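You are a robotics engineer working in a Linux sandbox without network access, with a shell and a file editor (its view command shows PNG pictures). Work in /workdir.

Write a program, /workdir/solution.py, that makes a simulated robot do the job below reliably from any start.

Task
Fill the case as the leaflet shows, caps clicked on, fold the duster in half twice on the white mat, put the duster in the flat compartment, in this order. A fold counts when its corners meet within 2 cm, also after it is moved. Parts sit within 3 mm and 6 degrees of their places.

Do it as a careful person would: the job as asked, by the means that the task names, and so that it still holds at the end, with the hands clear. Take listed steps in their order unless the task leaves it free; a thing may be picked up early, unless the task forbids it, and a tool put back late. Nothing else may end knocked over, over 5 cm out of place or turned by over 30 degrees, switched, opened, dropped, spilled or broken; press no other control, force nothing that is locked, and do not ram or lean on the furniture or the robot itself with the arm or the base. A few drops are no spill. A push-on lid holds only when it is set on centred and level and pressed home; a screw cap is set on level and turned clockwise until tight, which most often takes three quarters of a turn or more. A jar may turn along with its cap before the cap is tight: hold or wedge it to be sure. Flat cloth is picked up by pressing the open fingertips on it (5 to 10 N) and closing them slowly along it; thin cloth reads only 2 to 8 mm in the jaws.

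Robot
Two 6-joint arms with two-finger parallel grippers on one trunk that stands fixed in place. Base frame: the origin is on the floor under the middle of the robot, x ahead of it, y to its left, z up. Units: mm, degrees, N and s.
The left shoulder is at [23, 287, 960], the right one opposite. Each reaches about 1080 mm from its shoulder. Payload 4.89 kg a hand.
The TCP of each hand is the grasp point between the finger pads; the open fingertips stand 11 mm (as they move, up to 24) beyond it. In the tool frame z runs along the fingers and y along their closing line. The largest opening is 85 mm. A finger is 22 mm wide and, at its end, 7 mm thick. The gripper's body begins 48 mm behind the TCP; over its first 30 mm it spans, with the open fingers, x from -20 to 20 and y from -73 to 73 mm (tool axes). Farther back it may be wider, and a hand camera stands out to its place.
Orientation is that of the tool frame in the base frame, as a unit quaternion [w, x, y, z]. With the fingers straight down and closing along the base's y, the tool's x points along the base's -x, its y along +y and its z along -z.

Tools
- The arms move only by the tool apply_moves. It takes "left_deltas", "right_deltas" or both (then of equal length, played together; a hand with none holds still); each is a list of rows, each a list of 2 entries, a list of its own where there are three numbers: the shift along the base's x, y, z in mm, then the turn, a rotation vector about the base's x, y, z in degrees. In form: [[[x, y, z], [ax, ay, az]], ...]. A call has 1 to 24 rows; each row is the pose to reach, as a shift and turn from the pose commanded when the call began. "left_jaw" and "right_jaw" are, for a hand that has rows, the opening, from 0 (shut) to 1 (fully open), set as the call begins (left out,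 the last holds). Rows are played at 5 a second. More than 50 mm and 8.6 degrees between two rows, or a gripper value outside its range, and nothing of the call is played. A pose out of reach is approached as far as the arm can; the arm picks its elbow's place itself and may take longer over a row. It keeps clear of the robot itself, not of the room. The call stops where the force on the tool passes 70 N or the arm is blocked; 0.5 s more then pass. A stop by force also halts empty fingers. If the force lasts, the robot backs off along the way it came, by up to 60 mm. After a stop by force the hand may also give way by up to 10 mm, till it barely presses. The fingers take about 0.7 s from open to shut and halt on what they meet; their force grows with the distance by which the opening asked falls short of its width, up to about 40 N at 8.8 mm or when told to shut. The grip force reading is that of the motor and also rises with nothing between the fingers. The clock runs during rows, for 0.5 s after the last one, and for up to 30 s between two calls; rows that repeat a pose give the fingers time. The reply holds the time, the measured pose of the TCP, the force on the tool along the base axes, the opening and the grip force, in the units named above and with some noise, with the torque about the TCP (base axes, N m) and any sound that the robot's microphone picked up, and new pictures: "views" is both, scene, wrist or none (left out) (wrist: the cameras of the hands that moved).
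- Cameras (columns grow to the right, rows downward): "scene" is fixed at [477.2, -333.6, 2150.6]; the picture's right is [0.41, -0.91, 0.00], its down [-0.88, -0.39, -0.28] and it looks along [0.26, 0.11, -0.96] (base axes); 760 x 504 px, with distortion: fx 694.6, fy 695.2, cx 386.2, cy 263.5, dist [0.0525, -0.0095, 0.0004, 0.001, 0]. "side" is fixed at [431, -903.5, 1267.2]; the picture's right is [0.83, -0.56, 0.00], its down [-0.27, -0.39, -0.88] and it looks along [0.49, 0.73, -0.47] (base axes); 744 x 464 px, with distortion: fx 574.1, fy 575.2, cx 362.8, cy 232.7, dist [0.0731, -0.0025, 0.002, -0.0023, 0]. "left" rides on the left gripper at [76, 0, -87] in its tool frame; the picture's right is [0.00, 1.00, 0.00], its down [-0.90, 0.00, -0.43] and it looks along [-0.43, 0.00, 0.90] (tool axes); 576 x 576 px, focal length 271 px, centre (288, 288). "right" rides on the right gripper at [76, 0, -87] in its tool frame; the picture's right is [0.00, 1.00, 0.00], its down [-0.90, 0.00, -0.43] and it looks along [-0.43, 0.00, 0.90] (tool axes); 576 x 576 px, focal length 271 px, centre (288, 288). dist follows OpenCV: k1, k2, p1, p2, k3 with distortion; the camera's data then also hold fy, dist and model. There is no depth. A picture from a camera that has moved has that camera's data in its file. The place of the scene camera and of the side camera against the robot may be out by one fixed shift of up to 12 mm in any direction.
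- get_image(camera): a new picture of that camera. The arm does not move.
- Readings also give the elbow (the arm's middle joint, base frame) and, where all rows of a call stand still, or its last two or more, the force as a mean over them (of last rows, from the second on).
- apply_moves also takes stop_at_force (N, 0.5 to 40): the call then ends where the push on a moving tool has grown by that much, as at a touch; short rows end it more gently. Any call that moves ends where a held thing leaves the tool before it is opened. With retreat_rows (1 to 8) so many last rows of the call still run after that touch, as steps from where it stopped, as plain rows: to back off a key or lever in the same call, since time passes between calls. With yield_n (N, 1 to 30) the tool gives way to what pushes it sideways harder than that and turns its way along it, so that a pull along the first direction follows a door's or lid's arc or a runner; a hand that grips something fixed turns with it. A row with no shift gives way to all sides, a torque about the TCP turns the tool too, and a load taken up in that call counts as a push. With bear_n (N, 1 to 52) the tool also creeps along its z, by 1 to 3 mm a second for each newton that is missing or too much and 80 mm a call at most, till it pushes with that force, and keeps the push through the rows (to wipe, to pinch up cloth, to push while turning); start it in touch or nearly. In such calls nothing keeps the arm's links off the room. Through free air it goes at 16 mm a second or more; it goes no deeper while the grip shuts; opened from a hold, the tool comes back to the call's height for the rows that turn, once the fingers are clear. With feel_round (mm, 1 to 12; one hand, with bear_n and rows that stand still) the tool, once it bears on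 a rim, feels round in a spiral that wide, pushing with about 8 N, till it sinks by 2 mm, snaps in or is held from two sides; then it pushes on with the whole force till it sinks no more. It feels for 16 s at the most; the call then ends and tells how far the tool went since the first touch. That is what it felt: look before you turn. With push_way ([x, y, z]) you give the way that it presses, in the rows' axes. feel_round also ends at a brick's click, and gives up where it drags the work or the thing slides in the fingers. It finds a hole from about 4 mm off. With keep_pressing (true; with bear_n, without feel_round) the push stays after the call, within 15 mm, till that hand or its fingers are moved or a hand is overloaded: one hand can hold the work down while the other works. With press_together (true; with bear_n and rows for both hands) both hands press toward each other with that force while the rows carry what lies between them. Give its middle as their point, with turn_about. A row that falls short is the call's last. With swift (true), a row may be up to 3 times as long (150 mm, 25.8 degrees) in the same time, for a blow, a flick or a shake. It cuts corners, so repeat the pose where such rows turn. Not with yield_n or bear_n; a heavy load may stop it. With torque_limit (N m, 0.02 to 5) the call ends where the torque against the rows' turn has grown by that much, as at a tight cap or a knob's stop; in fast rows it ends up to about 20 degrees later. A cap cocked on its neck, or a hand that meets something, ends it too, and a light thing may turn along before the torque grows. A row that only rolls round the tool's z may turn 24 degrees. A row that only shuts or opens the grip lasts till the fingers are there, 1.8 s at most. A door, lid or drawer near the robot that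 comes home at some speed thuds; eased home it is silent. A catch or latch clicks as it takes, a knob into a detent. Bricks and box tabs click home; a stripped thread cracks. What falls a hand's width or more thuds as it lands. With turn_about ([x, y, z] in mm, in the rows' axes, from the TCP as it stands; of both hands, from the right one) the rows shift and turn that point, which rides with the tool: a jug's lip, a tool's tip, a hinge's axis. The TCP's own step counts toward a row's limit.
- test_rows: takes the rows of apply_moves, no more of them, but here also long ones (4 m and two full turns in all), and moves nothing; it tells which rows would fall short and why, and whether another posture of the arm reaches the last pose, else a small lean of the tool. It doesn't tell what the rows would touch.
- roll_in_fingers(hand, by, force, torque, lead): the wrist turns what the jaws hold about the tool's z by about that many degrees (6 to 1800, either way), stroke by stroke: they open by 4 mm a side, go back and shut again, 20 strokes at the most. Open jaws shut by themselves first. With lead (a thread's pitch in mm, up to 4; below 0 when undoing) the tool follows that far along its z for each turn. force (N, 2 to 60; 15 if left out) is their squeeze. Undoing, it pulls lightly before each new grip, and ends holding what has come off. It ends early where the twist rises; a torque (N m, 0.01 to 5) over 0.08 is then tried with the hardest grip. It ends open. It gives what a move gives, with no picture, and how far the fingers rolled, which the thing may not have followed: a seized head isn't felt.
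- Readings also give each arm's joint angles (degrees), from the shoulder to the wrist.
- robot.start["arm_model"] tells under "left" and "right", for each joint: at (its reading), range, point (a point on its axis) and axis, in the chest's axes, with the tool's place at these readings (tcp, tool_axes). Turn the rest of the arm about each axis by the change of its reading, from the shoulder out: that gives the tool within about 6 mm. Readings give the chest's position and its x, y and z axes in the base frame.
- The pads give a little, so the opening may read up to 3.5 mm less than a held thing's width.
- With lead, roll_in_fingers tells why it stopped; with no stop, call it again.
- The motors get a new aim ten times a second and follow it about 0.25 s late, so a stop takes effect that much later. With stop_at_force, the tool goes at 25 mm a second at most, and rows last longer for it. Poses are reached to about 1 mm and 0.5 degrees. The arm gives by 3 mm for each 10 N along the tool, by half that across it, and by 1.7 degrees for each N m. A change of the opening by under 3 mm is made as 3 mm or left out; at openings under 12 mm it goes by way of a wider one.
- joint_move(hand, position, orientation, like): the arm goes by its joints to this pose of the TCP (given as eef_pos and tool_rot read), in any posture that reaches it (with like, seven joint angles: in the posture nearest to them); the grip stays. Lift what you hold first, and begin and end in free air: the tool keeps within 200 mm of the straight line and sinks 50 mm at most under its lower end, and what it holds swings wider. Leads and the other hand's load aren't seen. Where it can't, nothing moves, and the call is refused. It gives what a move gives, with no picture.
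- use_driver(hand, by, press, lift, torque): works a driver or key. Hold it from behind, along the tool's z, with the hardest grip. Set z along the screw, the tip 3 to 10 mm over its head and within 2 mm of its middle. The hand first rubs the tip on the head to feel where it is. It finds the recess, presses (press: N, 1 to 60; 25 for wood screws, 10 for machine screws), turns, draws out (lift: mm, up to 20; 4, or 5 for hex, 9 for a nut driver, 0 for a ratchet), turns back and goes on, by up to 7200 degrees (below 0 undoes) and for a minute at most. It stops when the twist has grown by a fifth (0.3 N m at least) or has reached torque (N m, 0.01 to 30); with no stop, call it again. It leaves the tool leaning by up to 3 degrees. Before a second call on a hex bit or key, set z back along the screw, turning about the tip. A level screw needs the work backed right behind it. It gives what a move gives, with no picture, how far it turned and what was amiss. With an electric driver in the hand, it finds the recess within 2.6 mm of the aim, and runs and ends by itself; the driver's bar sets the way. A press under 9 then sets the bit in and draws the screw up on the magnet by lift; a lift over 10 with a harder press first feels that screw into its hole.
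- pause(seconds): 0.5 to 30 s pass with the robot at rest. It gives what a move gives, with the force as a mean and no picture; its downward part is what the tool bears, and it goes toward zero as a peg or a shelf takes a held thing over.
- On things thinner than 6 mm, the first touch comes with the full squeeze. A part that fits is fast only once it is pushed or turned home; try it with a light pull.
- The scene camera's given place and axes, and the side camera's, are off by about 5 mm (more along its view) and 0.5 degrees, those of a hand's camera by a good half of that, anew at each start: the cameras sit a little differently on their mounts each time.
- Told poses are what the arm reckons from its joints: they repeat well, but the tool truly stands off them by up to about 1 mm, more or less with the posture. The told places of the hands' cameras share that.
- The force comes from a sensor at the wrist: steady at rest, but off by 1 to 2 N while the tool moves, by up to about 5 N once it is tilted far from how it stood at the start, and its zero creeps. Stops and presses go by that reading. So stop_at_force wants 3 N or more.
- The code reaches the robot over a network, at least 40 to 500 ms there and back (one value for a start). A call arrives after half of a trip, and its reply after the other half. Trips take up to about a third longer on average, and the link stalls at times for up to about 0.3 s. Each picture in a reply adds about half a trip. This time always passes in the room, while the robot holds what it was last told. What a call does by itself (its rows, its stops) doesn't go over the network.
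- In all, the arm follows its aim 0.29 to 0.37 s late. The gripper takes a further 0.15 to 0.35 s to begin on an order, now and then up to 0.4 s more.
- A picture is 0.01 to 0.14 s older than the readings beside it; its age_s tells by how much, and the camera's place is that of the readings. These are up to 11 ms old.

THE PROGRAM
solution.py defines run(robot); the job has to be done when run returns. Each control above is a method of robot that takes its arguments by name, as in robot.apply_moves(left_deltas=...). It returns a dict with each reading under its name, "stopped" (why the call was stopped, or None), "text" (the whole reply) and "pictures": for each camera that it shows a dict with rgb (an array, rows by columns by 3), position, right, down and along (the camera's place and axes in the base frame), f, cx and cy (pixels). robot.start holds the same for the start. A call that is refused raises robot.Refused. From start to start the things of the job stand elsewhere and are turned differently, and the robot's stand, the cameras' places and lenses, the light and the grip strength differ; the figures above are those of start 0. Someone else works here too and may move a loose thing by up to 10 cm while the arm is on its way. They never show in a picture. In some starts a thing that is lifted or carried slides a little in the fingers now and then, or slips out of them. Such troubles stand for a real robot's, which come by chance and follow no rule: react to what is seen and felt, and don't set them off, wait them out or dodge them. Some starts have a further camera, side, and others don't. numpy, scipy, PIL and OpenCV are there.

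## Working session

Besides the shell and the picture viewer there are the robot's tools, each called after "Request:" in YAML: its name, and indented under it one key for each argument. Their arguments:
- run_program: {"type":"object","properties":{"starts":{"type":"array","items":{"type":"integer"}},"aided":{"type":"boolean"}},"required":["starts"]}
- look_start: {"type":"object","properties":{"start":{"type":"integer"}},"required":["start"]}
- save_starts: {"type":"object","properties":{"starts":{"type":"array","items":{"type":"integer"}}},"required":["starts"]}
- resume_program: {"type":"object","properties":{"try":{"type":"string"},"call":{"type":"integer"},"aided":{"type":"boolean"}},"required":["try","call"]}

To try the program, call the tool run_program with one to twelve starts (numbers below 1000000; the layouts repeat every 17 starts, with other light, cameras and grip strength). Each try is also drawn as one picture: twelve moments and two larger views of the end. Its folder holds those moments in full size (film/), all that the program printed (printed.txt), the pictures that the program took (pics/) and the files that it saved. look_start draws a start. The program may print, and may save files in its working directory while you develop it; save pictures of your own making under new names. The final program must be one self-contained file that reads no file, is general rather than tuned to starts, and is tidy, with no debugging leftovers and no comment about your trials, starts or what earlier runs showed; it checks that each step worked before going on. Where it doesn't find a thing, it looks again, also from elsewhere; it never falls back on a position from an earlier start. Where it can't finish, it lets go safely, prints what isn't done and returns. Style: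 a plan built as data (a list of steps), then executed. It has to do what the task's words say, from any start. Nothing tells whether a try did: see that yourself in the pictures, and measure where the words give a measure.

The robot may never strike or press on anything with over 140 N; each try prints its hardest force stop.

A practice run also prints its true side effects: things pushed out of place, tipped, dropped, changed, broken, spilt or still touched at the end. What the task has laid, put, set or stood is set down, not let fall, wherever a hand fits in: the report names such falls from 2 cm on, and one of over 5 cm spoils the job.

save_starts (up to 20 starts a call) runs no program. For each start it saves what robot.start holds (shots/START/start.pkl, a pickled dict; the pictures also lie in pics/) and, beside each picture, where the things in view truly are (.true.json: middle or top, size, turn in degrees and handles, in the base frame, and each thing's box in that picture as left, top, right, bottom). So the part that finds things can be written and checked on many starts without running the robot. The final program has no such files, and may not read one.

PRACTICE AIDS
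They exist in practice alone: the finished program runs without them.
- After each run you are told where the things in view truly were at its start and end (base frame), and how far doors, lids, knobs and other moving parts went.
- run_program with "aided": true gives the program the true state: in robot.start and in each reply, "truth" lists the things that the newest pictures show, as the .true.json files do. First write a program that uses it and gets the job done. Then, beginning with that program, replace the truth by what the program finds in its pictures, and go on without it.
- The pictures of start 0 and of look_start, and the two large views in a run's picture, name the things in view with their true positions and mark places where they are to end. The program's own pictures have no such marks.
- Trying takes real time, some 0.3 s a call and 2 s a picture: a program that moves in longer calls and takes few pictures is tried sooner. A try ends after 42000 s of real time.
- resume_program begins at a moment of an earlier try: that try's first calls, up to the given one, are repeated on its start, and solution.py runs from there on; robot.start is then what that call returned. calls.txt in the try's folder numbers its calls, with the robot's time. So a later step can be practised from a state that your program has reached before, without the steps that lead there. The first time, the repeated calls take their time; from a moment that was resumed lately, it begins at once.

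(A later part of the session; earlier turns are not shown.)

```bash
cd /workdir && cat src/f_outline.py src/g_duster.py src/z_plan.py
```

```text
# ---------------------------------------------------------------- the duster's outline

SIDE = 270.0  # side of the duster


def purple_mask(plan):
    rgb = cv2.GaussianBlur(plan.rgb, (0, 0), 0.8)
    grey = rgb.min(-1)
    white = np.median(rgb[plan.seen & (grey >= np.percentile(grey[plan.seen], 93))], axis=0)
    r, g, b = np.moveaxis(rgb * (200 / np.maximum(white, 1)), -1, 0)
    mask = (((r + b) / 2 - g) > 0.16 * (g + 25)) & (r > 0.97 * g) & (b > 1.08 * g) & (r < 1.25 * b)
    return cv2.morphologyEx((mask & plan.seen).astype(np.uint8), cv2.MORPH_CLOSE, np.ones((3, 3)))


def fit_line(points):
    """A point on the line through the points, and its direction from the first to the last."""
    middle = points.mean(0)
    along = np.linalg.svd(points - middle, full_matrices=False)[2][0]
    return middle, along * np.sign(along @ (points[-1] - points[0]))


def meet(first, second):
    return first[0] + first[1] * cross2(second[0] - first[0], second[1]) / (cross2(first[1], second[1]) + 1e-9)


@dataclass
class Tip:
    """A place where the outline comes to a point."""
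    index: int
    place: np.ndarray
    inward: np.ndarray
    angle: float
    legs: list  # how far the outline runs straight from here, counter-clockwise and clockwise
    room: float  # how far inwards the cloth is smooth
    shade: float  # how much darker the ground is beside it, which tells of thickness

    @property
    def score(self):
        """How much this looks like one of the duster's own corners, lying free."""
        return float((0.1 + 0.9 * ramp(self.room, 8, 32)) * (0.1 + 0.9 * ramp(abs(self.angle - 88), 30, 10))
                     * (0.15 + 0.85 * ramp(self.shade, 0.2, 0.05)) * ramp(min(self.legs), 8, 28))


class Outline:
    """The duster's silhouette on the table, counter-clockwise in steps of 1 mm."""

    def __init__(self, plan):
        self.plan = plan
        contours, _ = cv2.findContours(purple_mask(plan), cv2.RETR_EXTERNAL, cv2.CHAIN_APPROX_NONE)
        largest = max(contours, key=cv2.contourArea, default=None)
        if largest is None or cv2.contourArea(largest) * plan.scale ** 2 < 2500:
            raise Trouble("the duster is not in view")
        self.hidden = cv2.dilate((~plan.seen).astype(np.uint8), np.ones((7, 7)))
        self.whole = not self.hidden[largest[:, 0, 1], largest[:, 0, 0]].any()
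        points = plan.place(largest[:, 0])
        if cross2(points, np.roll(points, -1, 0)).sum() < 0:
            points = points[::-1]
        points = np.mean([np.roll(points, k, 0) for k in (-2, -1, 0, 1, 2)], axis=0)
        loop = np.vstack([points, points[:1]])
        run = np.concatenate([[0], np.cumsum(np.linalg.norm(np.diff(loop, axis=0), axis=1))])
        self.points = np.column_stack([np.interp(np.arange(0, run[-1]), run, loop[:, k]) for k in (0, 1)])
        moments = cv2.moments(self.points.astype(np.float32))
        self.cover = moments["m00"] / SIDE ** 2
        self.middle = vec(moments["m10"], moments["m01"]) / moments["m00"]
        self.light = np.log(cv2.GaussianBlur(plan.rgb.sum(-1), (0, 0), 1.2) + 10)
        self.slope = np.hypot(cv2.Sobel(self.light, -1, 1, 0), cv2.Sobel(self.light, -1, 0, 1)) / 8
        ahead, behind = (np.roll(self.points, k, 0) - self.points for k in (-13, 13))
        angles = np.degrees(np.arctan2(cross2(ahead, behind), (ahead * behind).sum(1))) % 360
        lowest = np.min([np.roll(angles, k) for k in range(-12, 13)], axis=0)
        self.tips = [self.tip(int(i)) for i in np.flatnonzero((angles == lowest) & (angles < 140))
                     if not self.sample(self.hidden, self.points[i])]

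    def sample(self, image, places):
        cells = np.clip(self.plan.cell(places).round().astype(int), 0, np.array(image.shape[::-1]) - 1)
        return image[cells[..., 1], cells[..., 0]]

    def point(self, index):
        return self.points[index % len(self.points)]

    def straight(self, index, way):
        """How far the outline runs straight from an index on, and the line that it starts along."""
        for length in range(16, 130, 4):
            points = self.point(index + way * np.arange(4, length + 5))
            middle, along = fit_line(points)
            if np.abs(cross2(along, points - middle)).max() > 1.2 + length / 100:
                break
        return length, fit_line(self.point(index + way * np.arange(4, min(length, 36) + 1)))

    def tip(self, index):
        legs, lines = zip(*(self.straight(index, way) for way in (1, -1)))
        ahead, behind = (along for _, along in lines)
        angle = (bearing(behind) - bearing(ahead)) % 360
        inward, place = heading(bearing(ahead) + angle / 2), meet(*lines)
        if norm(place - self.point(index)) > 7:
            place = self.point(index)
        a, b = np.mgrid[0:60:1.5, 0:60:1.5]
        inside = place + inward * 6.5 + a[..., None] * ahead + b[..., None] * behind
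        creases = ((inside - place) @ inward)[self.sample(self.slope, inside) > 0.022]
        shades = []
        for along, side in ((ahead, -90), (behind, 90)):
            edge, out = place + np.arange(6, 26)[:, None] * along, heading(bearing(along) + side)
            shades.append(abs(np.mean(self.sample(self.light, edge + out * 18)
                                      - self.sample(self.light, edge + out * 4.5))))
        return Tip(index, place, inward, angle, list(legs), np.sort(np.r_[creases, [70] * 3])[2], min(shades))

    def bulge(self, first, last):
        """How far the outline between two indices strays from the straight line."""
        points = self.point(np.arange(first, first + (last - first) % len(self.points) + 1))
        return float(np.abs(cross2(unit(points[-1] - points[0]), points - points[0])).max())

    def edges(self):
        """(likelihood, first tip, last tip) for what may be whole edges of the duster, counter-clockwise."""
        found = []
        for first, last in itertools.permutations(self.tips, 2):
            chord = last.place - first.place
            askew = max(abs(wrap(bearing(tip.inward) - bearing(chord) - angle))
                        for tip, angle in ((first, 45), (last, 135)))
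            fit = (ramp(norm(chord) / SIDE, 0.8, 0.95) * ramp(norm(chord) / SIDE, 1.08, 1.03) * ramp(askew, 50, 15)
                   * ramp(self.bulge(first.index, last.index), 70, 15))
            found.append((fit * np.sqrt(first.score * last.score), first, last))
        return sorted((edge for edge in found if edge[0] > 0.2), key=lambda edge: -edge[0])

    def corners(self):
        """The corners of the four-sided shape that fits the outline, counter-clockwise from the near right."""
        box = cv2.boxPoints(cv2.minAreaRect(self.points.astype(np.float32))).astype(float)
        box = np.array(sorted(box, key=lambda corner: bearing(corner - self.middle)))
        marks = [int(np.linalg.norm(self.points - corner, axis=1).argmin()) for corner in box]
        sides = []
        for first, last in zip(marks, np.roll(marks, -1)):
            length = max((last - first) % len(self.points), 20)
            sides.append(fit_line(self.point(first + np.arange(length // 10, length - length // 10))))
        return np.array([meet(sides[i - 1], sides[i]) for i in range(4)])

    def is_flat(self):
        corners = self.corners()
        sides = np.linalg.norm(corners - np.roll(corners, 1, 0), axis=1)
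        gaps = [np.linalg.norm(self.points - corner, axis=1).min() for corner in corners]
        return self.whole and self.cover > 0.93 and sides.min() > 0.95 * SIDE and max(gaps) < 9


# ---------------------------------------------------------------- handling the duster

class Duster:
    """Spreads, folds and moves the duster."""

    def __init__(self, rig, bench):
        self.rig, self.bench = rig, bench
        self.mat = None
        self.floor = TABLE + 2
        self.inwards = {}  # for each hand that holds the cloth: where the cloth lay from it, in the tool frame

    # ---- looking

    def sight_mat(self, middle, distance, yaw):
        self.rig.travel({LEFT: self.rig.viewpoint(LEFT, at(middle, self.floor), distance, yaw)}, LEVEL + 30, dwell=1)
        view = self.rig.view(LEFT)
        return view, mat_edges(view, middle)

    def locate_mat(self):
        """Find the mat, and by its edges how the left hand's camera sits."""
        rig = self.rig
        rig.travel({RIGHT: PARKED[RIGHT]}, LEVEL + 30)
        beside = self.bench.case.middle + (0, 300)
        guesses = [find_mat(rig.view("scene"), *WORKSPACE, 6), beside, beside + (0, 150), beside - (120, 0)]
        for guess in (guess for guess in guesses if guess is not None):
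            middle = find_mat(self.sight_mat(guess, 480, 0)[0], guess, 380, 3)
            if middle is None:
                continue
            sightings = [self.sight_mat(middle, *pose) for pose in ((400, -65), (330, 65), (390, 0))]
            if all(len(edges) > 15 for _, edges in sightings):
                mount, pose, misfit = fit_mount(sightings, mat_errors, [*middle, 0])
                if misfit < 2.5:
                    rig.mounts[LEFT], self.mat = mount, pose[:2]
                    return
        raise Trouble("the mat was not found")

    def look(self, hand=LEFT, target=None, distance=390):
        rig = self.rig
        target = at(self.mat if target is None else target, self.floor)
        yaw = 0.0 if hand == LEFT else rig.arms[hand].radial(target)
        rig.travel({hand: rig.viewpoint(hand, target, distance, yaw)}, LEVEL)
        return Outline(Plan(rig.view(hand), self.mat, 340, self.floor + 1))

    def park(self):
        """Take the right hand out of the way, above the table beside the case."""
        spot = at(self.mat + (-60, -400), self.floor + 230)
        if norm(self.rig.position(RIGHT) - spot) > 20:
            self.rig.travel({RIGHT: (spot, tool(0))}, LEVEL + 30)

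    # ---- holding

    def tips(self, hand):
        return self.rig.position(hand) + self.rig.rotation(hand).apply(UP) * TIP

    def yaw(self, hand):
        return bearing(self.rig.rotation(hand).apply(vec(0, 1, 0))) - 90

    def grip_pose(self, hand, spot, closing, then_turn=0.0):
        """(cost, position, rotation) with the fingertips on the mat at a spot, closing along a direction."""
        arm, options = self.rig.arms[hand], [(np.inf, 0, None, None)]
        for side, swing, lean in itertools.product((90, -90), (0, 12, -12, 24, -24, 40, -40), range(-40, 41, 8)):
            yaw = bearing(closing) + side + swing
            rotation = tool(yaw, lean)
            tips = at(spot + heading(yaw) * np.clip(lean, -9, 9), self.floor + 11 * abs(np.sin(np.radians(lean))))
            position = tips - rotation.apply(UP) * TIP
            twist = arm.twist(position, rotation)
            if arm.slack(position, rotation) > 12 and abs(twist) < 155:
                room = self.bench.clearance(position, rotation, 40, spot)
                cost = (abs(swing) + abs(lean) + abs(twist) / 20 + max(abs(twist + then_turn) - 130, 0)
                        + 10 * max(12 - room, 0))
                options.append((cost, len(options), position, rotation))
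        cost, _, position, rotation = min(options)
        return cost, position, rotation

    def pinch(self, grips, opening=30, force=10, then_turn=0.0):
        """Pinch the cloth at each hand's (spot, direction into the cloth); returns whether all hold it."""
        rig = self.rig
        poses = {hand: self.grip_pose(hand, *grip, then_turn) for hand, grip in grips.items()}
        if max(cost for cost, _, _ in poses.values()) > 200:
            return False
        rig.travel({hand: (p + UP * 45, r) for hand, (_, p, r) in poses.items()}, LEVEL, jaw=opening)
        rig.move({hand: [(p + UP * 1.5, r)] for hand, (_, p, r) in poses.items()}, step=22)
        rig.stay(grips, bear_n=force, push_way=DOWN, dwell=2)
        rig.stay(grips, bear_n=force, push_way=DOWN, dwell=1, jaw=0)
        rig.shift(grips, UP * 14, step=8, jaw=0)
        for hand, (_, inward) in grips.items():
            self.inwards[hand] = rig.rotation(hand).inv().apply(at(inward, 0))
        return self.holds(grips)

    def holds(self, hands):
        return all(self.rig.gap(hand) > 0.45 for hand in hands)

    def let_go(self, hands):
        self.rig.stay(hands, jaw=32, dwell=1)
        self.rig.shift(hands, UP * 60, step=30)
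        for hand in hands:
            self.inwards.pop(hand, None)

    def carry(self, paths, **options):
        """Move the fingertips along paths of (point, yaw); returns whether the cloth stayed in."""
        poses = {hand: [] for hand in paths}
        for hand, path in paths.items():
            for point, yaw in path:
                rotation = self.rig.arms[hand].eased(point + UP * TIP, tool(yaw), 25)
                poses[hand].append((point - rotation.apply(UP) * TIP, rotation))
        self.rig.move(poses, **options)
        return self.holds(paths)

    def yaw_for(self, hand, inward, place):
        """The yaw at which the cloth leaves the fingers in a direction, as far as the wrist allows."""
        radial = self.rig.arms[hand].radial(place)
        yaw = inward - bearing(tool(0).apply(self.inwards[hand]))
        return radial + np.clip(wrap(yaw - radial), -135, 135)

    # ---- spreading

    def corner_grip(self, tip):
        depth = np.clip(tip.room - 4, 24, 34)
        return tip.place + tip.inward * (depth - 15), tip.inward

    def trail(self):
        """Hang the duster from the left hand and lay it out along the mat, keeping hold."""
        x, y = self.mat + (-45, -150)
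        yaw = self.yaw_for(LEFT, -90, self.mat)
        return self.carry({LEFT: [(at(self.tips(LEFT), self.floor + 150), self.yaw(LEFT)),
                                  (vec(x, y + 30, self.floor + 400), yaw)]}, dwell=2) and \
            self.carry({LEFT: [(vec(x, y, self.floor + 365), yaw), (vec(x, y + 375, self.floor + 16), yaw)]}, step=36)

    def drape(self, way, span, middle, drop):
        """Hang the duster from both hands and lay it down, away from the robot (way 1) or towards it (-1).

        The hands end `span` apart round `middle`; `drop` is how far the cloth hangs down.
        """
        now = {hand: self.tips(hand) for hand in HANDS}
        swing = wrap(bearing(now[LEFT] - now[RIGHT]) - 90)
        first, width = (now[LEFT] + now[RIGHT]) / 2, norm(now[LEFT] - now[RIGHT])
        start = at(middle - (way * (drop - 5), 0), self.floor + drop + 25)
        yaws = {}
        for hand, side in zip(HANDS, (1, -1)):
            radial = self.rig.arms[hand].radial(middle)
            yaws[hand] = radial + vec(wrap(self.yaw(hand) - radial),
                                      self.yaw_for(hand, -side * (90 + 45 * way), middle) - radial)

        def follow(stations, **options):
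            return self.carry({hand: [(centre + at(heading(90 + swing * (1 - done)) * side * apart / 2, 0),
                                       np.interp(done, (0, 1), yaws[hand])) for centre, apart, done in stations]
                               for hand, side in zip(HANDS, (1, -1))}, **options)

        raised, loose = at(first, self.floor + 130), min(width, span) - 12
        if not follow([(raised, loose, 0)] + [(raised + (start - raised) * f, loose, f) for f in (1 / 3, 2 / 3, 1)]):
            return False
        follow([(start, span + 30, 1)], stop_at_force=4)
        span = norm(self.tips(LEFT) - self.tips(RIGHT)) - 6
        return self.holds(HANDS) and follow([(start + (way * 12, 0, -25), span, 1),
                                             (at(middle, self.floor + 14), span, 1)], step=34)

    def lay_flat(self, way):
        return self.drape(way, SIDE - 45, self.mat + (way * (SIDE / 2 - 22) - 18, -10), SIDE - 20)

    def open_by_edge(self, first, last):
        """Take both ends of an edge and lay the duster out from it."""
        chord = bearing(last.place - first.place)
        way = 1 if abs(wrap(chord - 105)) < 90 else -1
        ends = dict(zip((RIGHT, LEFT)[::way], (first, last)))
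        if self.pinch({hand: self.corner_grip(tip) for hand, tip in ends.items()}, then_turn=wrap(90 * way - chord)):
            self.lay_flat(way)

    def open_from_corner(self):
        """With the duster trailing from the left hand, work the right hand's way to a neighbouring corner."""
        for stage in range(2):
            held = self.tips(LEFT)[:2]
            outline = self.look(RIGHT, self.mat + (-30, 20 * stage - 10), 340)
            reach = lambda tip: norm(tip.place - held) / SIDE
            neighbours = [tip for tip in outline.tips if 0.8 < reach(tip) < 1.0 and tip.score > 0.45
                          and 20 < abs(wrap(bearing(held - tip.place) - bearing(tip.inward))) < 70]
            if neighbours:
                tip = max(neighbours, key=lambda tip: tip.score)
                way = 1 if cross2(held - tip.place, tip.inward) > 0 else -1
                if self.pinch({RIGHT: self.corner_grip(tip)}, then_turn=wrap(90 - bearing(held - tip.place))):
                    self.lay_flat(way)
                return
            tail = max(outline.tips, key=reach, default=None)
            if stage or tail is None or reach(tail) < 1.15:
                return
            way = 1 if min(tail.legs[0], 90) >= min(tail.legs[1], 90) - 15 else -1
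            index = tail.index + way * int(np.clip(tail.legs[way < 0] - 15, 70, 105))
            inward = heading(bearing(outline.point(index + 12) - outline.point(index - 12)) + 90)
            spot = outline.point(index) + inward * 19
            if not (self.pinch({RIGHT: (spot, inward)})
                    and self.drape(1, norm(spot - held), self.mat + (95, 60), 225)):
                return
            self.let_go([RIGHT])

    def spread(self):
        """Work the crumpled duster flat: by a tip, then by a corner and an edge, then by two corners."""
        for _ in range(ROUNDS):
            self.park()
            outline = self.look()
            if outline.is_flat():
                return outline
            edges = outline.edges() if outline.cover > 0.4 else []
            if edges:
                self.open_by_edge(*max(edges, key=lambda edge: edge[0] * (
                    1 - abs(wrap(bearing(edge[2].place - edge[1].place) - 95, 180)) / 200))[1:])
            elif self.pinch({LEFT: self.corner_grip(max(outline.tips, key=lambda tip: tip.score))}) and self.trail():
                self.open_from_corner()
            if self.inwards:
                self.let_go(list(self.inwards))
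        raise Trouble("the duster could not be spread out")


ROUNDS = 2


# ---------------------------------------------------------------- the job

PLAN = [
    ("find the case", "bench", "locate_case"),
    ("find the parts", "bench", "survey"),
    ("put the tube in", "bench", "seat", "tube"),
    ("put the bottle in", "bench", "seat", "bottle"),
    ("put the blower in", "bench", "seat", "blower"),
    ("put the blue eyepiece in", "bench", "seat", "blue eyepiece"),
    ("put the yellow eyepiece in", "bench", "seat", "yellow eyepiece"),
    ("put the red eyepiece in", "bench", "seat", "red eyepiece"),
    ("cap the bottle", "bench", "cap", "teal cap", "bottle"),
    ("cap the tube", "bench", "cap", "green cap", "tube"),
    ("cap the blue eyepiece", "bench", "cap", "white cap", "blue eyepiece"),
    ("cap the yellow eyepiece", "bench", "cap", "white cap", "yellow eyepiece"),
    ("cap the red eyepiece", "bench", "cap", "white cap", "red eyepiece"),
]


def run(robot):
    rig = Rig(robot)
    bench = Bench(rig)
    workers = {"bench": bench}
    for index, (_, worker, action, *arguments) in enumerate(PLAN):
        try:
            getattr(workers[worker], action)(*arguments)
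        except (Trouble, robot.Refused) as trouble:
            print(f"Stopped, since {trouble}. Not done:", "; ".join(step[0] for step in PLAN[index:]))
            break
    else:
        print("Done.")
    if bench.carried:
        bench.put_back()
    rig.travel(PARKED, LEVEL + 100)
```

```bash
cd /workdir && cat src/c_set.py src/d_vision.py
```

```text
# ---------------------------------------------------------------- the set and its case

@dataclass
class Kind:
    """One sort of part. All are round and stand upright; heights count from the foot."""
    radius: float
    height: float
    grip: float  # height of the finger pads' hold; 0 is as low as the table allows
    marks: list  # rings that give it away: (colours, height, inner and outer radius, share that will do)
    edges: list  # circles that show sharply: (height, radius, degrees to each side of the camera)
    count: int = 1


def eyepiece(colour):
    marks = [(colour, 62, 11.5, 14.5, 1), ("lens", 61, 0, 8, 0.9), (f"{colour} lens dark", 44, 13, 17, 0.8)]
    return Kind(18.5, 62, 46, marks, [(62, 14.9, 180), (62, 11.1, 180)])


def cap(colour, radius, count=1):
    marks = [(colour, 14, 0, radius / 2, 1), (colour, 14, radius - 4, radius - 1.5, 1),
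             ("table", 7, radius + 6, radius + 10, 0.9), (f"not {colour}", 7, radius + 4, radius + 8, 1)]
    return Kind(radius, 14, 0, marks, [(14, radius - 0.1, 180)], count)


KINDS = {
    "blower": Kind(22.5, 102, 42, [("orange", 18, 10, 16, 1), ("orange", 43, 15, 22, 1), ("orange", 66, 11, 17, 1)],
                   [(71.5, 5.5, 80)]),
    "red eyepiece": eyepiece("red"),
    "yellow eyepiece": eyepiece("yellow"),
    "blue eyepiece": eyepiece("blue"),
    "tube": Kind(19.5, 78, 56, [("yellow white", 78, 16.5, 19, 1), ("yellow", 78, 16.5, 19, 0.6),
                                ("table teal white", 76, 0, 11, 0.9)], [(78, 19.1, 180), (78, 15.9, 180)]),
    "bottle": Kind(13, 80, 48, [("white", 80, 0, 7.5, 1), ("not white", 80, 10, 15, 0.35), ("teal", 30, 0, 15, 0.3),
                                ("teal white", 25, 0, 11, 0.9), ("teal white", 55, 0, 11, 0.9),
                                ("table teal", 52, 10, 12.5, 0.5), ("not white", 10, 17, 23, 0.75)],
                   [(80, 8, 180), (65, 8.2, 70), (44, 12.7, 70)]),
    "green cap": cap("green", 22.5),
    "white cap": cap("white", 19, 3),
    "teal cap": cap("teal", 11),
}
BULB = (43.0, vec(22.8, 22.8, 35.6))  # the blower's bulb: height of its middle, and its half axes
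TABLE = 740.0
WALL = TABLE + 24  # top of the case
RIM = TABLE + 22  # top of the block with the holes
BED = TABLE + 5  # floor of the holes and of the compartment
MAT = 336.0
CASE = vec(324, 198)
PITCH = 62.0
# Places in the case's own axes: from its middle towards the holes, and to the left of that.
DOTS = {"red": vec(34.5, PITCH), "yellow": vec(34.5, 0), "blue": vec(34.5, -PITCH)}
HOLES = {"red eyepiece": vec(60.5, PITCH), "yellow eyepiece": vec(60.5, 0), "blue eyepiece": vec(60.5, -PITCH),
         "blower": vec(125.5, PITCH), "bottle": vec(125.5, 0), "tube": vec(125.5, -PITCH)}
OVERLAP = 11.0  # how far a cap reaches down over its part
COMPARTMENT = vec(-65.5, 0)


class Case:
    def __init__(self, middle, yaw):
        self.middle, self.yaw = np.asarray(middle, float), float(yaw)

    @classmethod
    def through(cls, dots):
        """The case whose dots lie at the given places."""
        names = [name for name in DOTS if name in dots]
        case = cls((0, 0), wrap(bearing(dots[names[0]] - dots[names[-1]]) - 90))
        return cls(np.mean([dots[name] - case.place(DOTS[name]) for name in names], axis=0), case.yaw)

    def place(self, local):
        local = np.asarray(local, float)
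        return self.middle + local[..., :1] * heading(self.yaw) + local[..., 1:] * heading(self.yaw + 90)

    def local(self, places):
        return (np.asarray(places, float)[..., :2] - self.middle) @ np.column_stack(
            [heading(self.yaw), heading(self.yaw + 90)])


# ---------------------------------------------------------------- finding things

def colours(view):
    """Soft masks of the colours that tell the things apart."""
    blurred = cv2.GaussianBlur(view.rgb.astype(np.float32) / 255, (0, 0), 0.5)
    hue, sat, value = np.moveaxis(cv2.cvtColor(blurred, cv2.COLOR_RGB2HSV), -1, 0)

    def hued(middle, half, least):
        return (ramp(np.abs(wrap(hue - middle)), half + 5, half) * ramp(sat, least - 0.1, least)
                * ramp(value, 0.08, 0.16))

    teal = hued(182, 16, 0.3)
    table = cv2.blur(teal * value, (121, 121)) / (cv2.blur(teal, (121, 121)) + 1e-3) + 1e-3
    light = ramp(value / table, 1.12, 1.35)
    grey = ramp(sat, 0.28, 0.16)
    return {"red": hued(351, 16, 0.3), "orange": hued(18, 6, 0.55), "yellow": hued(48, 14, 0.3),
            "green": hued(131, 16, 0.35), "blue": hued(223, 12, 0.35), "lens": hued(233, 11, 0.25),
            "teal": teal * light, "table": teal * (1 - light), "grey": grey,
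            "white": grey * ramp(value, 0.35, 0.5), "dark": ramp(value, 0.45, 0.3) * ramp(sat, 0.55, 0.4),
            "purple": hued(268, 20, 0.25)}


def mask_of(masks, names):
    """The mask of any of the named colours, or after "not" of none of them."""
    mask = np.minimum(sum(masks[name] for name in names.split() if name != "not"), 1)
    return 1 - mask if names.startswith("not") else mask


def oblong_mean(plan, mask, inner, outer):
    """For each cell, the mean of a mask between two rectangles (half sizes in mm) round it."""
    sizes = [2 * np.round(np.broadcast_to(half, 2) / plan.scale).astype(int) + 1 for half in (inner, outer)]
    small, large = (cv2.boxFilter(plan.of(mask), -1, size.tolist(), normalize=False,
                                  borderType=cv2.BORDER_CONSTANT) for size in sizes)
    return (large - small) / (sizes[1].prod() - sizes[0].prod())


def find_mat(view, middle, half, scale):
    """The middle of the white mat, or None."""
    masks, plan = colours(view), Plan(view, middle, half, TABLE + 2, scale)
    score = (oblong_mean(plan, mask_of(masks, "white purple"), 0, MAT / 2 - 2)
             * oblong_mean(plan, mask_of(masks, "table teal"), MAT / 2, MAT / 2 + 20)
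             * ramp(oblong_mean(plan, masks["purple"], 0, MAT / 2), 0.01, 0.04))
    found = plan.peaks(score, 0.25, MAT, 1)
    return found[0][1] if found else None


def guess_case(view, middle, half):
    """Places where the case may lie, the likeliest first."""
    masks, plan = colours(view), Plan(view, middle, half, RIM, 6)
    score = (oblong_mean(plan, mask_of(masks, "grey dark"), 0, CASE / 2 - 10)
             * oblong_mean(plan, mask_of(masks, "table teal"), CASE / 2, CASE / 2 + 30))
    return [place for _, place in plan.peaks(score, 0.15, 200, 3)]


def find_dots(view, middle, half):
    """Pixels of the case's coloured dots within `half` mm of a place; two of the three will do."""
    masks, plan = colours(view), Plan(view, middle, half, RIM)
    around = plan.ring_mean(masks["grey"], 7, 9)
    whole = plan.ring_mean(view.free, 0, 7) > 0.99
    spots = {name: plan.peaks(plan.ring_mean(masks[name], 0, 4) * around * whole, 0.3, 10, 4) for name in DOTS}
    best = (0, {})
    for names in [tuple(DOTS), *itertools.combinations(DOTS, 2)]:
        for chosen in itertools.product(*(spots[name] for name in names)):
            places = {name: place for name, (_, place) in zip(names, chosen)}
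            case = Case.through(places)
            if abs(case.yaw) < 60 and all(norm(case.place(DOTS[n]) - places[n]) < 3 for n in names):
                best = max(best, (sum(score for score, _ in chosen), places), key=lambda b: b[0])
    pixels = {}
    for name, place in best[1].items():
        close = Plan(view, place, 8, RIM, 0.25)
        chroma = np.ptp(close.rgb, axis=-1)
        moments = cv2.moments(ramp(chroma, 0.3 * chroma.max(), 0.7 * chroma.max()))
        cell = vec(moments["m10"], moments["m01"]) / moments["m00"]
        pixels[name] = view.project(at(close.place(cell), RIM))
    return pixels


def case_from(view, dots):
    return Case.through({name: view.on_plane(pixel, RIM)[:2] for name, pixel in dots.items()})


def mat_edges(view, middle):
    """(outward bearing, pixel) for points on the edges of the mat that lies about the given place."""
    masks, found = colours(view), []
    images = (masks["white"], mask_of(masks, "table teal"), view.rgb[..., 0].astype(np.float32))
    depths = np.arange(-45, 45, 0.5)
    for angle, along in itertools.product((0, 90, 180, 270), range(-135, 136, 15)):
        places = middle + (MAT / 2 + depths[:, None]) * heading(angle) + along * heading(angle + 90)
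        pixels = view.project(np.column_stack([places, np.full(len(places), TABLE + 2)]))
        white, table, red = (view.sample(pixels, image) * view.sees(pixels) for image in images)
        step = [white[i - 18:i - 6].mean() * table[i + 6:i + 18].mean() for i in range(18, len(depths) - 18)]
        if max(step) > 0.6:
            i = 18 + int(np.mean(np.flatnonzero(step > 0.9 * max(step))))
            share = ramp(red[i - 12:i + 12], red[i + 12:i + 18].mean(), red[i - 18:i - 12].mean())
            found.append((angle, pixels[int(round(i - 12.5 + share.sum()))]))
    return found


def fit_mount(sightings, errors, first):
    """How a hand camera truly sits, a thing's measures and the misfit, from (view, marks) at several poses."""
    def misfit(x):
        for view, _ in sightings:
            view.correct(x[:6])
        return np.concatenate([x[:3] / 3, x[3:6] / 0.3] + [errors(*sighting, x[6:]) for sighting in sightings])

    fit = least_squares(misfit, np.r_[np.zeros(6), first], loss="soft_l1", f_scale=2)
    return fit.x[:6], fit.x[6:], float(np.sqrt(np.mean(fit.fun ** 2)))


def dot_errors(view, dots, pose):
    case = Case(pose[:2], pose[2])
    return np.ravel([view.project(at(case.place(DOTS[name]), RIM)) - pixel for name, pixel in dots.items()]) / 0.25


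def mat_errors(view, edges, pose):
    angles, pixels = (np.array(column, float) for column in zip(*edges))
    places = view.on_plane(pixels, TABLE + 2)[:, :2] - pose[:2]
    return (places * heading(angles + pose[2]).T).sum(1) - MAT / 2


def likeness(view, masks, name, foot, half):
    """A ground plan, how much each of its cells looks like the part's foot, and where that can be told."""
    score, seen = 1.0, True
    for names, height, inner, outer, enough in KINDS[name].marks:
        if foot[2] > TABLE and (names == "table" or names.startswith("not")):
            continue
        plan = Plan(view, foot, half, foot[2] + height, 2.0)
        shown = plan.ring_mean(view.free, inner, outer)
        share = plan.ring_mean(mask_of(masks, names), inner, outer) / np.maximum(shown, 0.1)
        score = score * ramp(share, 0, enough)
        seen = seen & (shown > (0.5 if outer > KINDS[name].radius else 0.9))
    return plan, score * seen, seen


def envelope(name, foot):
    """Points round a standing part."""
    kind = KINDS[name]
    ring = (kind.radius + 2) * heading(np.arange(0, 360, 30)).T
    return np.array([foot + at(point, z) for point in ring for z in (0, min(kind.height, 82))])


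def edge_lines(name, foot, eye):
    """The lines along which a part shows sharp edges to a camera at `eye`."""
    lines = []
    for height, radius, half in KINDS[name].edges:
        angles = bearing(eye - foot) + np.linspace(-half, half, int(half / 3))
        lines.append(foot + np.column_stack([radius * heading(angles).T, np.full(len(angles), height)]))
    if name == "blower":
        middle, axes = foot + UP * BULB[0], BULB[1]
        sight = (eye - middle) / axes
        across = unit(np.cross(sight, vec(0.3, 1, 0)))
        circle = heading(np.linspace(0, 360, 90)).T @ np.array([across, np.cross(unit(sight), across)])
        lines.append(middle + axes * (sight / norm(sight) ** 2 + circle * np.sqrt(1 - norm(sight) ** -2)))
    return lines


def fit_part(view, name, foot):
    """The place of a part to a fraction of a millimetre, from its edges and a rough place."""
    image = cv2.GaussianBlur(view.rgb.astype(np.float32), (0, 0), 0.7)
    for step, count in ((0.8, 8), (0.2, 5)):
        lines = edge_lines(name, foot, view.position)
        tangents = np.vstack([np.gradient(view.project(line), axis=0) for line in lines])
        normals = 0.7 * tangents[:, ::-1] * (1, -1) / np.linalg.norm(tangents, axis=1, keepdims=True)
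        shifts = step * np.array([(i, j, 0) for i in range(-count, count + 1) for j in range(-count, count + 1)])
        pixels = view.project(np.vstack(lines) + shifts[:, None])
        contrast = np.linalg.norm(view.sample(pixels + normals, image) - view.sample(pixels - normals, image), axis=2)
        foot = foot + shifts[np.sqrt(contrast).mean(1).argmax()]
    return foot[:2]
```

```bash
cd /workdir && cat src/e_bench.py
```

```text
# ---------------------------------------------------------------- filling the case

LEVEL = TABLE + 150  # at this height the empty hand passes over every part
WORKSPACE = (vec(750, -100), vec(600, 800))  # middle and half size of what the arms can reach
YARD = (vec(20, -230), vec(350, 340))  # the same for where parts may stand, in the case's axes
SURVEY = [(-10, -240, 320), (150, -240, 280), (-110, -130, 230), (170, -100, 230), (-80, -390, 230),
          (170, -390, 230), (40, -260, 200), (-170, 20, 260)]
PARKED = {LEFT: (vec(330, 620, 1080), tool(20)), RIGHT: (vec(300, -680, 1080), tool(-30))}
DOWN = [0, 0, -1]


def fingertips(gap):
    """How far the fingertips stand beyond the TCP at an opening."""
    return float(np.sqrt(57.5 ** 2 - (gap / 2 - 5.7) ** 2) - 33)


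def hand_shape(gap):
    """The hand as balls (x, y, z, radius) in the tool frame."""
    half, tip = gap / 2, fingertips(gap)
    finger = [(8, half + 3.5, tip - 3, 3.5), (8, half + 4, tip - 13, 4), (8, half + 5, tip - 24, 5),
              (7, half + 7, tip - 35, 7), (8, half + 16, tip - 47, 8), (8, half + 25, tip - 51, 8),
              (8, 58, -68, 10), (10, 12, -58, 10)]
    balls = [(x * i, y * side, z, r) for x, y, z, r in finger for i in (-1, 0, 1) for side in (-1, 1)]
    balls += [(0, 0, z, 42) for z in (-110, -150, -190)] + [(81, 0, -98, 27), (55, 0, -115, 22)]
    return np.array(balls, float)


class Bench:
    """Moves the parts from the table into the case, with the right hand."""

    def __init__(self, rig):
        self.rig = rig
        self.case = None
        self.loose = []  # (kind's name, place) of what is known to stand on the table
        self.left = {name: kind.count for name, kind in KINDS.items()}
        self.tops = {}  # height reached by each part in the case, cap included
        self.carried = None  # (kind's name, pose at which it was taken)

    # ---- where things are

    def hover(self, position, rotation, level=LEVEL, **options):
        above = at(position, level)
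        goal = (above, self.rig.arms[RIGHT].eased(above, rotation, 8))
        return self.rig.travel({RIGHT: goal}, min(level, LEVEL + 40), dwell=1, **options)

    def sight_dots(self, place, height, swing=0.0, beyond=0.0, half=190):
        """(view, dot pixels) with the hand above a place."""
        radial = self.rig.arms[RIGHT].radial(place)
        self.hover(place + heading(radial) * beyond, tool(radial + swing), TABLE + height)
        view = self.rig.view(RIGHT)
        return view, find_dots(view, place, half)

    def locate_case(self):
        """Find the case, and by its dots how the hand camera sits."""
        rig = self.rig
        rig.travel({LEFT: PARKED[LEFT]}, LEVEL + 100)
        guesses = guess_case(rig.view("scene"), *WORKSPACE)[:1]
        for attempt in range(8):
            if not guesses:
                rig.travel({RIGHT: PARKED[RIGHT]}, LEVEL + 100)
                guesses = guess_case(rig.view("scene"), *WORKSPACE) + [vec(x, -120) for x in (480, 680, 880)]
            sightings = [self.sight_dots(guesses.pop(0) + DOTS["yellow"], 320, half=260)]
            if len(sightings[0][1]) < 3:
                continue
            rough = case_from(*sightings[0])
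            middle = rough.place(DOTS["yellow"])
            sightings += [self.sight_dots(middle, *pose) for pose in ((160, -70, -15), (150, 0, 40), (160, 70, -15))]
            mount, pose, misfit = fit_mount(sightings, dot_errors, [*rough.middle, rough.yaw])
            self.case = Case(pose[:2], pose[2])
            if misfit < 2.5 and all(dots for _, dots in sightings):
                rig.mounts[RIGHT] = mount
                return
            guesses.insert(0, self.case.middle)
        raise Trouble("the case was not found")

    def follow_case(self):
        """Measure the case anew, from elsewhere if need be."""
        view, middle = self.rig.view(RIGHT), self.case.place(DOTS["yellow"])
        dots, level = find_dots(view, middle, 150), self.rig.position(RIGHT)[2] - TABLE
        for height, beyond in ((max(level, 170), -20), (260, -30), (320, 50), (320, -110)):
            if not dots:
                view, dots = self.sight_dots(middle, height, beyond=beyond, half=260)
        if not dots:
            raise Trouble("the case is no longer in sight")
        self.case = case_from(view, dots)

    def notice(self, view):
        """Bring the list of loose parts up to date with a picture; returns those that it shows."""
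        masks, shown = colours(view), []
        for name in self.tops:
            view.hide(envelope(name, at(self.case.place(HOLES[name]), BED)))
        reach = 0.95 * (view.position[2] - TABLE)
        for name in (name for name in KINDS if self.left[name]):
            plan, score, seen = likeness(view, masks, name, at(view.position, TABLE), reach)
            places = plan.places()
            local = self.case.local(places)
            seen &= np.linalg.norm(places - view.position[:2], axis=2) < reach
            score *= seen & (np.abs(local) > CASE / 2 + 5).any(2) & (np.abs(local - YARD[0]) < YARD[1]).all(2)
            known = [place for other, place in self.loose if other == name]
            found = [place for likely, place in plan.peaks(score, 0.3, 36, 8)
                     if likely > 0.62 or any(norm(place - old) < 12 for old in known)][:self.left[name]]
            hidden = [old for old in known if all(norm(old - place) > 30 for place in found)
                      and not (seen & (np.linalg.norm(places - old, axis=2) < 6)).sum() > 24]
            self.loose = [entry for entry in self.loose if entry[0] != name]
            self.loose += [(name, place) for place in (found + hidden)[:self.left[name]]]
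            for place in found:
                view.hide(envelope(name, at(place, TABLE)))
                shown.append((name, place))
        return shown

    def survey(self, wanted=None):
        """Look over the table from one place after another, until the wanted part (or all) is known."""
        for x, y, height in SURVEY:
            self.hover(self.case.place((x, y)), tool(0), TABLE + height, jaw=JAW_MAX)
            self.notice(self.rig.view(RIGHT))
            names = [name for name, _ in self.loose]
            if wanted in names or len(names) == sum(self.left.values()):
                return
        if wanted:
            raise Trouble(f"no {wanted} stands on the table")

    def shows(self, name, hole, floor):
        """Whether the hand's camera finds a part at its place in the case."""
        view, foot = self.rig.view(RIGHT), at(self.case.place(HOLES[hole]), floor)
        _, score, _ = likeness(view, colours(view), name, foot, 40)
        return score[18:23, 18:23].max() > 0.3 and norm(fit_part(view, name, foot) - foot[:2]) < 2.6

    # ---- how the hand fits in

    def columns(self, skip):
        """Everything that stands, but for the thing at `skip`, as rows of (x, y, radius, top)."""
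        things = [(name, place, TABLE + KINDS[name].height) for name, place in self.loose]
        things += [(name, self.case.place(HOLES[name]), top) for name, top in self.tops.items()]
        rows = [(0, 0, 0, 0)]
        for name, place, top in things:
            if norm(place - skip) > 12:
                rows += [(*place, 22.5, top - 34), (*place, 5, top)] if name == "blower" else \
                    [(*place, KINDS[name].radius + 2, top)]
        return np.array(rows, float)

    def clearance(self, position, rotation, gap, target):
        """Least distance of the hand from the other parts, the case and whatever stands behind them."""
        shape = hand_shape(gap)
        balls = position + rotation.apply(shape[:, :3])
        columns = self.columns(target)
        aside = np.linalg.norm(balls[:, None, :2] - columns[:, :2], axis=2) - columns[:, 2]
        parts = np.hypot(np.maximum(aside, 0), np.maximum(balls[:, 2:] - columns[:, 3], 0)).min(1)
        beyond = np.maximum(np.abs(self.case.local(balls)) - CASE / 2, 0)
        case = np.hypot(np.linalg.norm(beyond, axis=1), np.maximum(balls[:, 2] - WALL, 0))
        limit = max(target[0] + 38, self.case.middle[0] + CASE[0] / 2)
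        leaflet = limit + 0.33 * (balls[:, 2] - TABLE) - balls[:, 0]
        return float((np.minimum(np.minimum(parts, case), leaflet) - shape[:, 3]).min())

    def hold_pose(self, name, foot, yaw, lean):
        """Tool pose that holds a part whose foot is at the given point."""
        kind, rotation = KINDS[name], tool(yaw, lean)
        tip = fingertips(2 * kind.radius)
        if kind.grip:
            return foot + UP * kind.grip - rotation.apply(UP) * (tip - 13), rotation
        sine = np.sin(np.radians(lean))
        tips = foot + at(heading(yaw) * 9 * sine, 2 + 11 * abs(sine))
        return tips - rotation.apply(UP) * tip, rotation

    def best_yaw(self, name, foot, lean, gap):
        """(cost, yaw) of the best way to have the hand round a part at this lean."""
        arm, options = self.rig.arms[RIGHT], [(np.inf, 0)]
        for swing in range(-96, 97, 8):
            yaw = arm.radial(foot) + swing
            pose = self.hold_pose(name, foot, yaw, lean)
            if arm.slack(*pose) > 12:
                room = self.clearance(*pose, gap, foot[:2])
                options.append((abs(swing) / 12 + 3 * max(12 - room, 0) + 20 * max(3 - room, 0), yaw))
        return min(options)

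    def plan_hold(self, name, source, target):
        """One lean, with a yaw for taking the part and a yaw for setting it down."""
        width = 2 * KINDS[name].radius
        options = []
        for lean in (lean for lean in range(-40, 50, 4) if name != "blower" or abs(lean) >= 28):
            (take, first), (put, second) = (self.best_yaw(name, foot, lean, width + extra)
                                            for foot, extra in ((source, 14), (target, 9)))
            options.append((take + put + abs(lean) / 2, lean, first, second))
        cost, lean, first, second = min(options)
        if cost == np.inf:
            raise Trouble(f"the {name} is out of reach")
        return lean, first, second

    # ---- moving parts

    def lower(self, position, rotation, by_feel, **options):
        """Go down to a pose, the last millimetres by feel; returns by how much the hand stays above it."""
        if not self.rig.go(RIGHT, position + UP * by_feel, rotation, step=32, dwell=1, **options):
            self.rig.go(RIGHT, position, rotation, stop_at_force=8)
        return self.rig.position(RIGHT)[2] - position[2]

    def holds(self, name):
        """Whether the part is in the jaws; the blower's rubber gives."""
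        squeeze = 2 * KINDS[name].radius - self.rig.gap(RIGHT)
        return -2.5 < squeeze < (17 if name == "blower" else 8) and self.rig.reading["right_gripper_force"] > 10

    def let_go(self, name):
        self.rig.stay([RIGHT], jaw=2 * KINDS[name].radius + 9)
        self.carried = None
        self.hover(self.rig.position(RIGHT), self.rig.rotation(RIGHT), LEVEL + 15, step=35)

    def put_back(self):
        """Stand the part in the hand where it was taken from."""
        name, (position, rotation) = self.carried
        self.hover(position, rotation, position[2] + 125)
        self.lower(position - UP * 8, rotation, 30)
        self.let_go(name)

    def take(self, name, target):
        """Pick a part up; returns the lean and the yaw at which to set it down on the target, or None."""
        rig, kind = self.rig, KINDS[name]
        if name not in dict(self.loose):
            self.survey(name)
        place = dict(self.loose)[name]
        lean, yaw, last_yaw = self.plan_hold(name, at(place, TABLE), target)
        self.hover(*self.hold_pose(name, at(place, TABLE), yaw, lean), LEVEL + 15 * (kind.height > 70), jaw=JAW_MAX)
        view = rig.view(RIGHT)
        near = [seen for other, seen in self.notice(view) if other == name and norm(seen - place) < 20]
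        if not near:
            self.loose = [entry for entry in self.loose if entry[1] is not place]
            return None
        place, opening = fit_part(view, name, at(near[0], TABLE)), 2 * kind.radius + 14
        if self.clearance(*self.hold_pose(name, at(place, TABLE), yaw, lean), opening, place) < 3:
            lean, yaw, last_yaw = self.plan_hold(name, at(place, TABLE), target)
            self.hover(*self.hold_pose(name, at(place, TABLE), yaw, lean), LEVEL + 15)
        position, rotation = self.hold_pose(name, at(place, TABLE), yaw, lean)
        if self.lower(position, rotation, min(kind.height - kind.grip, 30) + 16, jaw=opening) < 3:
            rig.stay([RIGHT], jaw=0)
        self.loose = [entry for entry in self.loose if norm(entry[1] - place) > 20]
        if not self.holds(name):
            self.let_go(name)
            return None
        self.carried = (name, (position, rotation))
        return lean, last_yaw

    def aim(self, name, hole, floor, lean, yaw):
        """Carry the part above its place; returns the pose that has it home, or None if it was lost."""
        for _ in range(3):
            position, rotation = self.hold_pose(name, at(self.case.place(HOLES[hole]), floor), yaw, lean)
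            level = max(position[2] - floor + BED + 114, LEVEL)
            self.hover(position, rotation, level)
            if not self.holds(name):
                return None
            self.follow_case()
            foot = at(self.case.place(HOLES[hole]), floor)
            if norm(self.hold_pose(name, foot, yaw, lean)[0] - position) < 8:
                break
        position, rotation = self.hold_pose(name, foot, yaw, lean)
        if norm(self.rig.position(RIGHT)[:2] - position[:2]) > 10:
            self.hover(position, rotation, level)
        return (position, rotation) if self.holds(name) else None

    def bring(self, name, hole, floor, depth):
        """Fetch a part and lower it until it has gone `depth` mm into or over what takes it."""
        rig = self.rig
        for _ in range(7):
            hold = self.take(name, at(self.case.place(HOLES[hole]), floor))
            for search in (4, 6) if hold else ():
                pose = self.aim(name, hole, floor, *hold)
                if not pose:
                    break
                short = self.lower(pose[0] - UP * 6, pose[1], depth + 18) - 6
                if short > 2.5:
                    found = rig.stay([RIGHT], bear_n=16, feel_round=search, push_way=DOWN)
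                    short = rig.position(RIGHT)[2] - pose[0][2] - (depth - 8 if found else 0)
                if short < 2.5 and self.holds(name):
                    return
            if self.carried and self.holds(name):
                self.put_back()
            self.carried = None
        raise Trouble(f"the {name} could not be brought to its place")

    def confirm(self, name, hole, floor):
        """Whether a part is seen at its place, if need be after a second look from elsewhere."""
        if self.shows(name, hole, floor):
            return True
        place = self.case.place(HOLES[hole])
        self.hover(place - (25, 0), tool(self.rig.arms[RIGHT].radial(place)), LEVEL + 50, jaw=JAW_MAX)
        self.follow_case()
        return self.shows(name, hole, floor)

    def seat(self, name):
        """Stand a part in its hole."""
        for _ in range(3):
            self.bring(name, name, BED, RIM - BED)
            self.let_go(name)
            if self.confirm(name, name, BED):
                self.left[name] -= 1
                self.tops[name] = BED + KINDS[name].height
                return
        raise Trouble(f"the {name} does not sit in its hole")

    def press(self, hole, floor):
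        """Push a cap home with the shut fingertips; returns whether it clicked or is down."""
        rig, snaps = self.rig, self.rig.snaps
        top = at(self.case.place(HOLES[hole]), floor + 14)
        for lean in range(0, 50, 4):
            yaw = rig.arms[RIGHT].radial(top)
            tips = top + at(heading(yaw) * 9 * bool(lean), 11 * np.sin(np.radians(lean)))
            rotation = tool(yaw, lean)
            position = tips - rotation.apply(UP) * TIP
            if rig.arms[RIGHT].slack(position, rotation) > 12:
                break
        self.hover(position, rotation, LEVEL + 15, jaw=0)
        self.lower(position - UP * 4, rotation, 24)
        for force in (35, 52):
            if rig.snaps == snaps:
                rig.stay([RIGHT], bear_n=force, push_way=DOWN, dwell=5)
        down = rig.position(RIGHT)[2] - position[2] < 1
        self.hover(position, rotation, LEVEL + 15, step=35)
        return rig.snaps > snaps or down

    def cap(self, name, hole):
        """Set a cap on a part in the case and click it home."""
        rig, floor = self.rig, self.tops[hole] - OVERLAP
        for _ in range(3):
            snaps = rig.snaps
            self.bring(name, hole, floor, OVERLAP)
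            if rig.snaps == snaps:
                rig.shift([RIGHT], UP * -10, step=3, dwell=1)
            self.let_go(name)
            if (rig.snaps > snaps or self.press(hole, floor)) and self.confirm(name, hole, floor):
                self.left[name] -= 1
                self.tops[hole] = floor + KINDS[name].height
                return
        raise Trouble(f"the {name} is not on")
```

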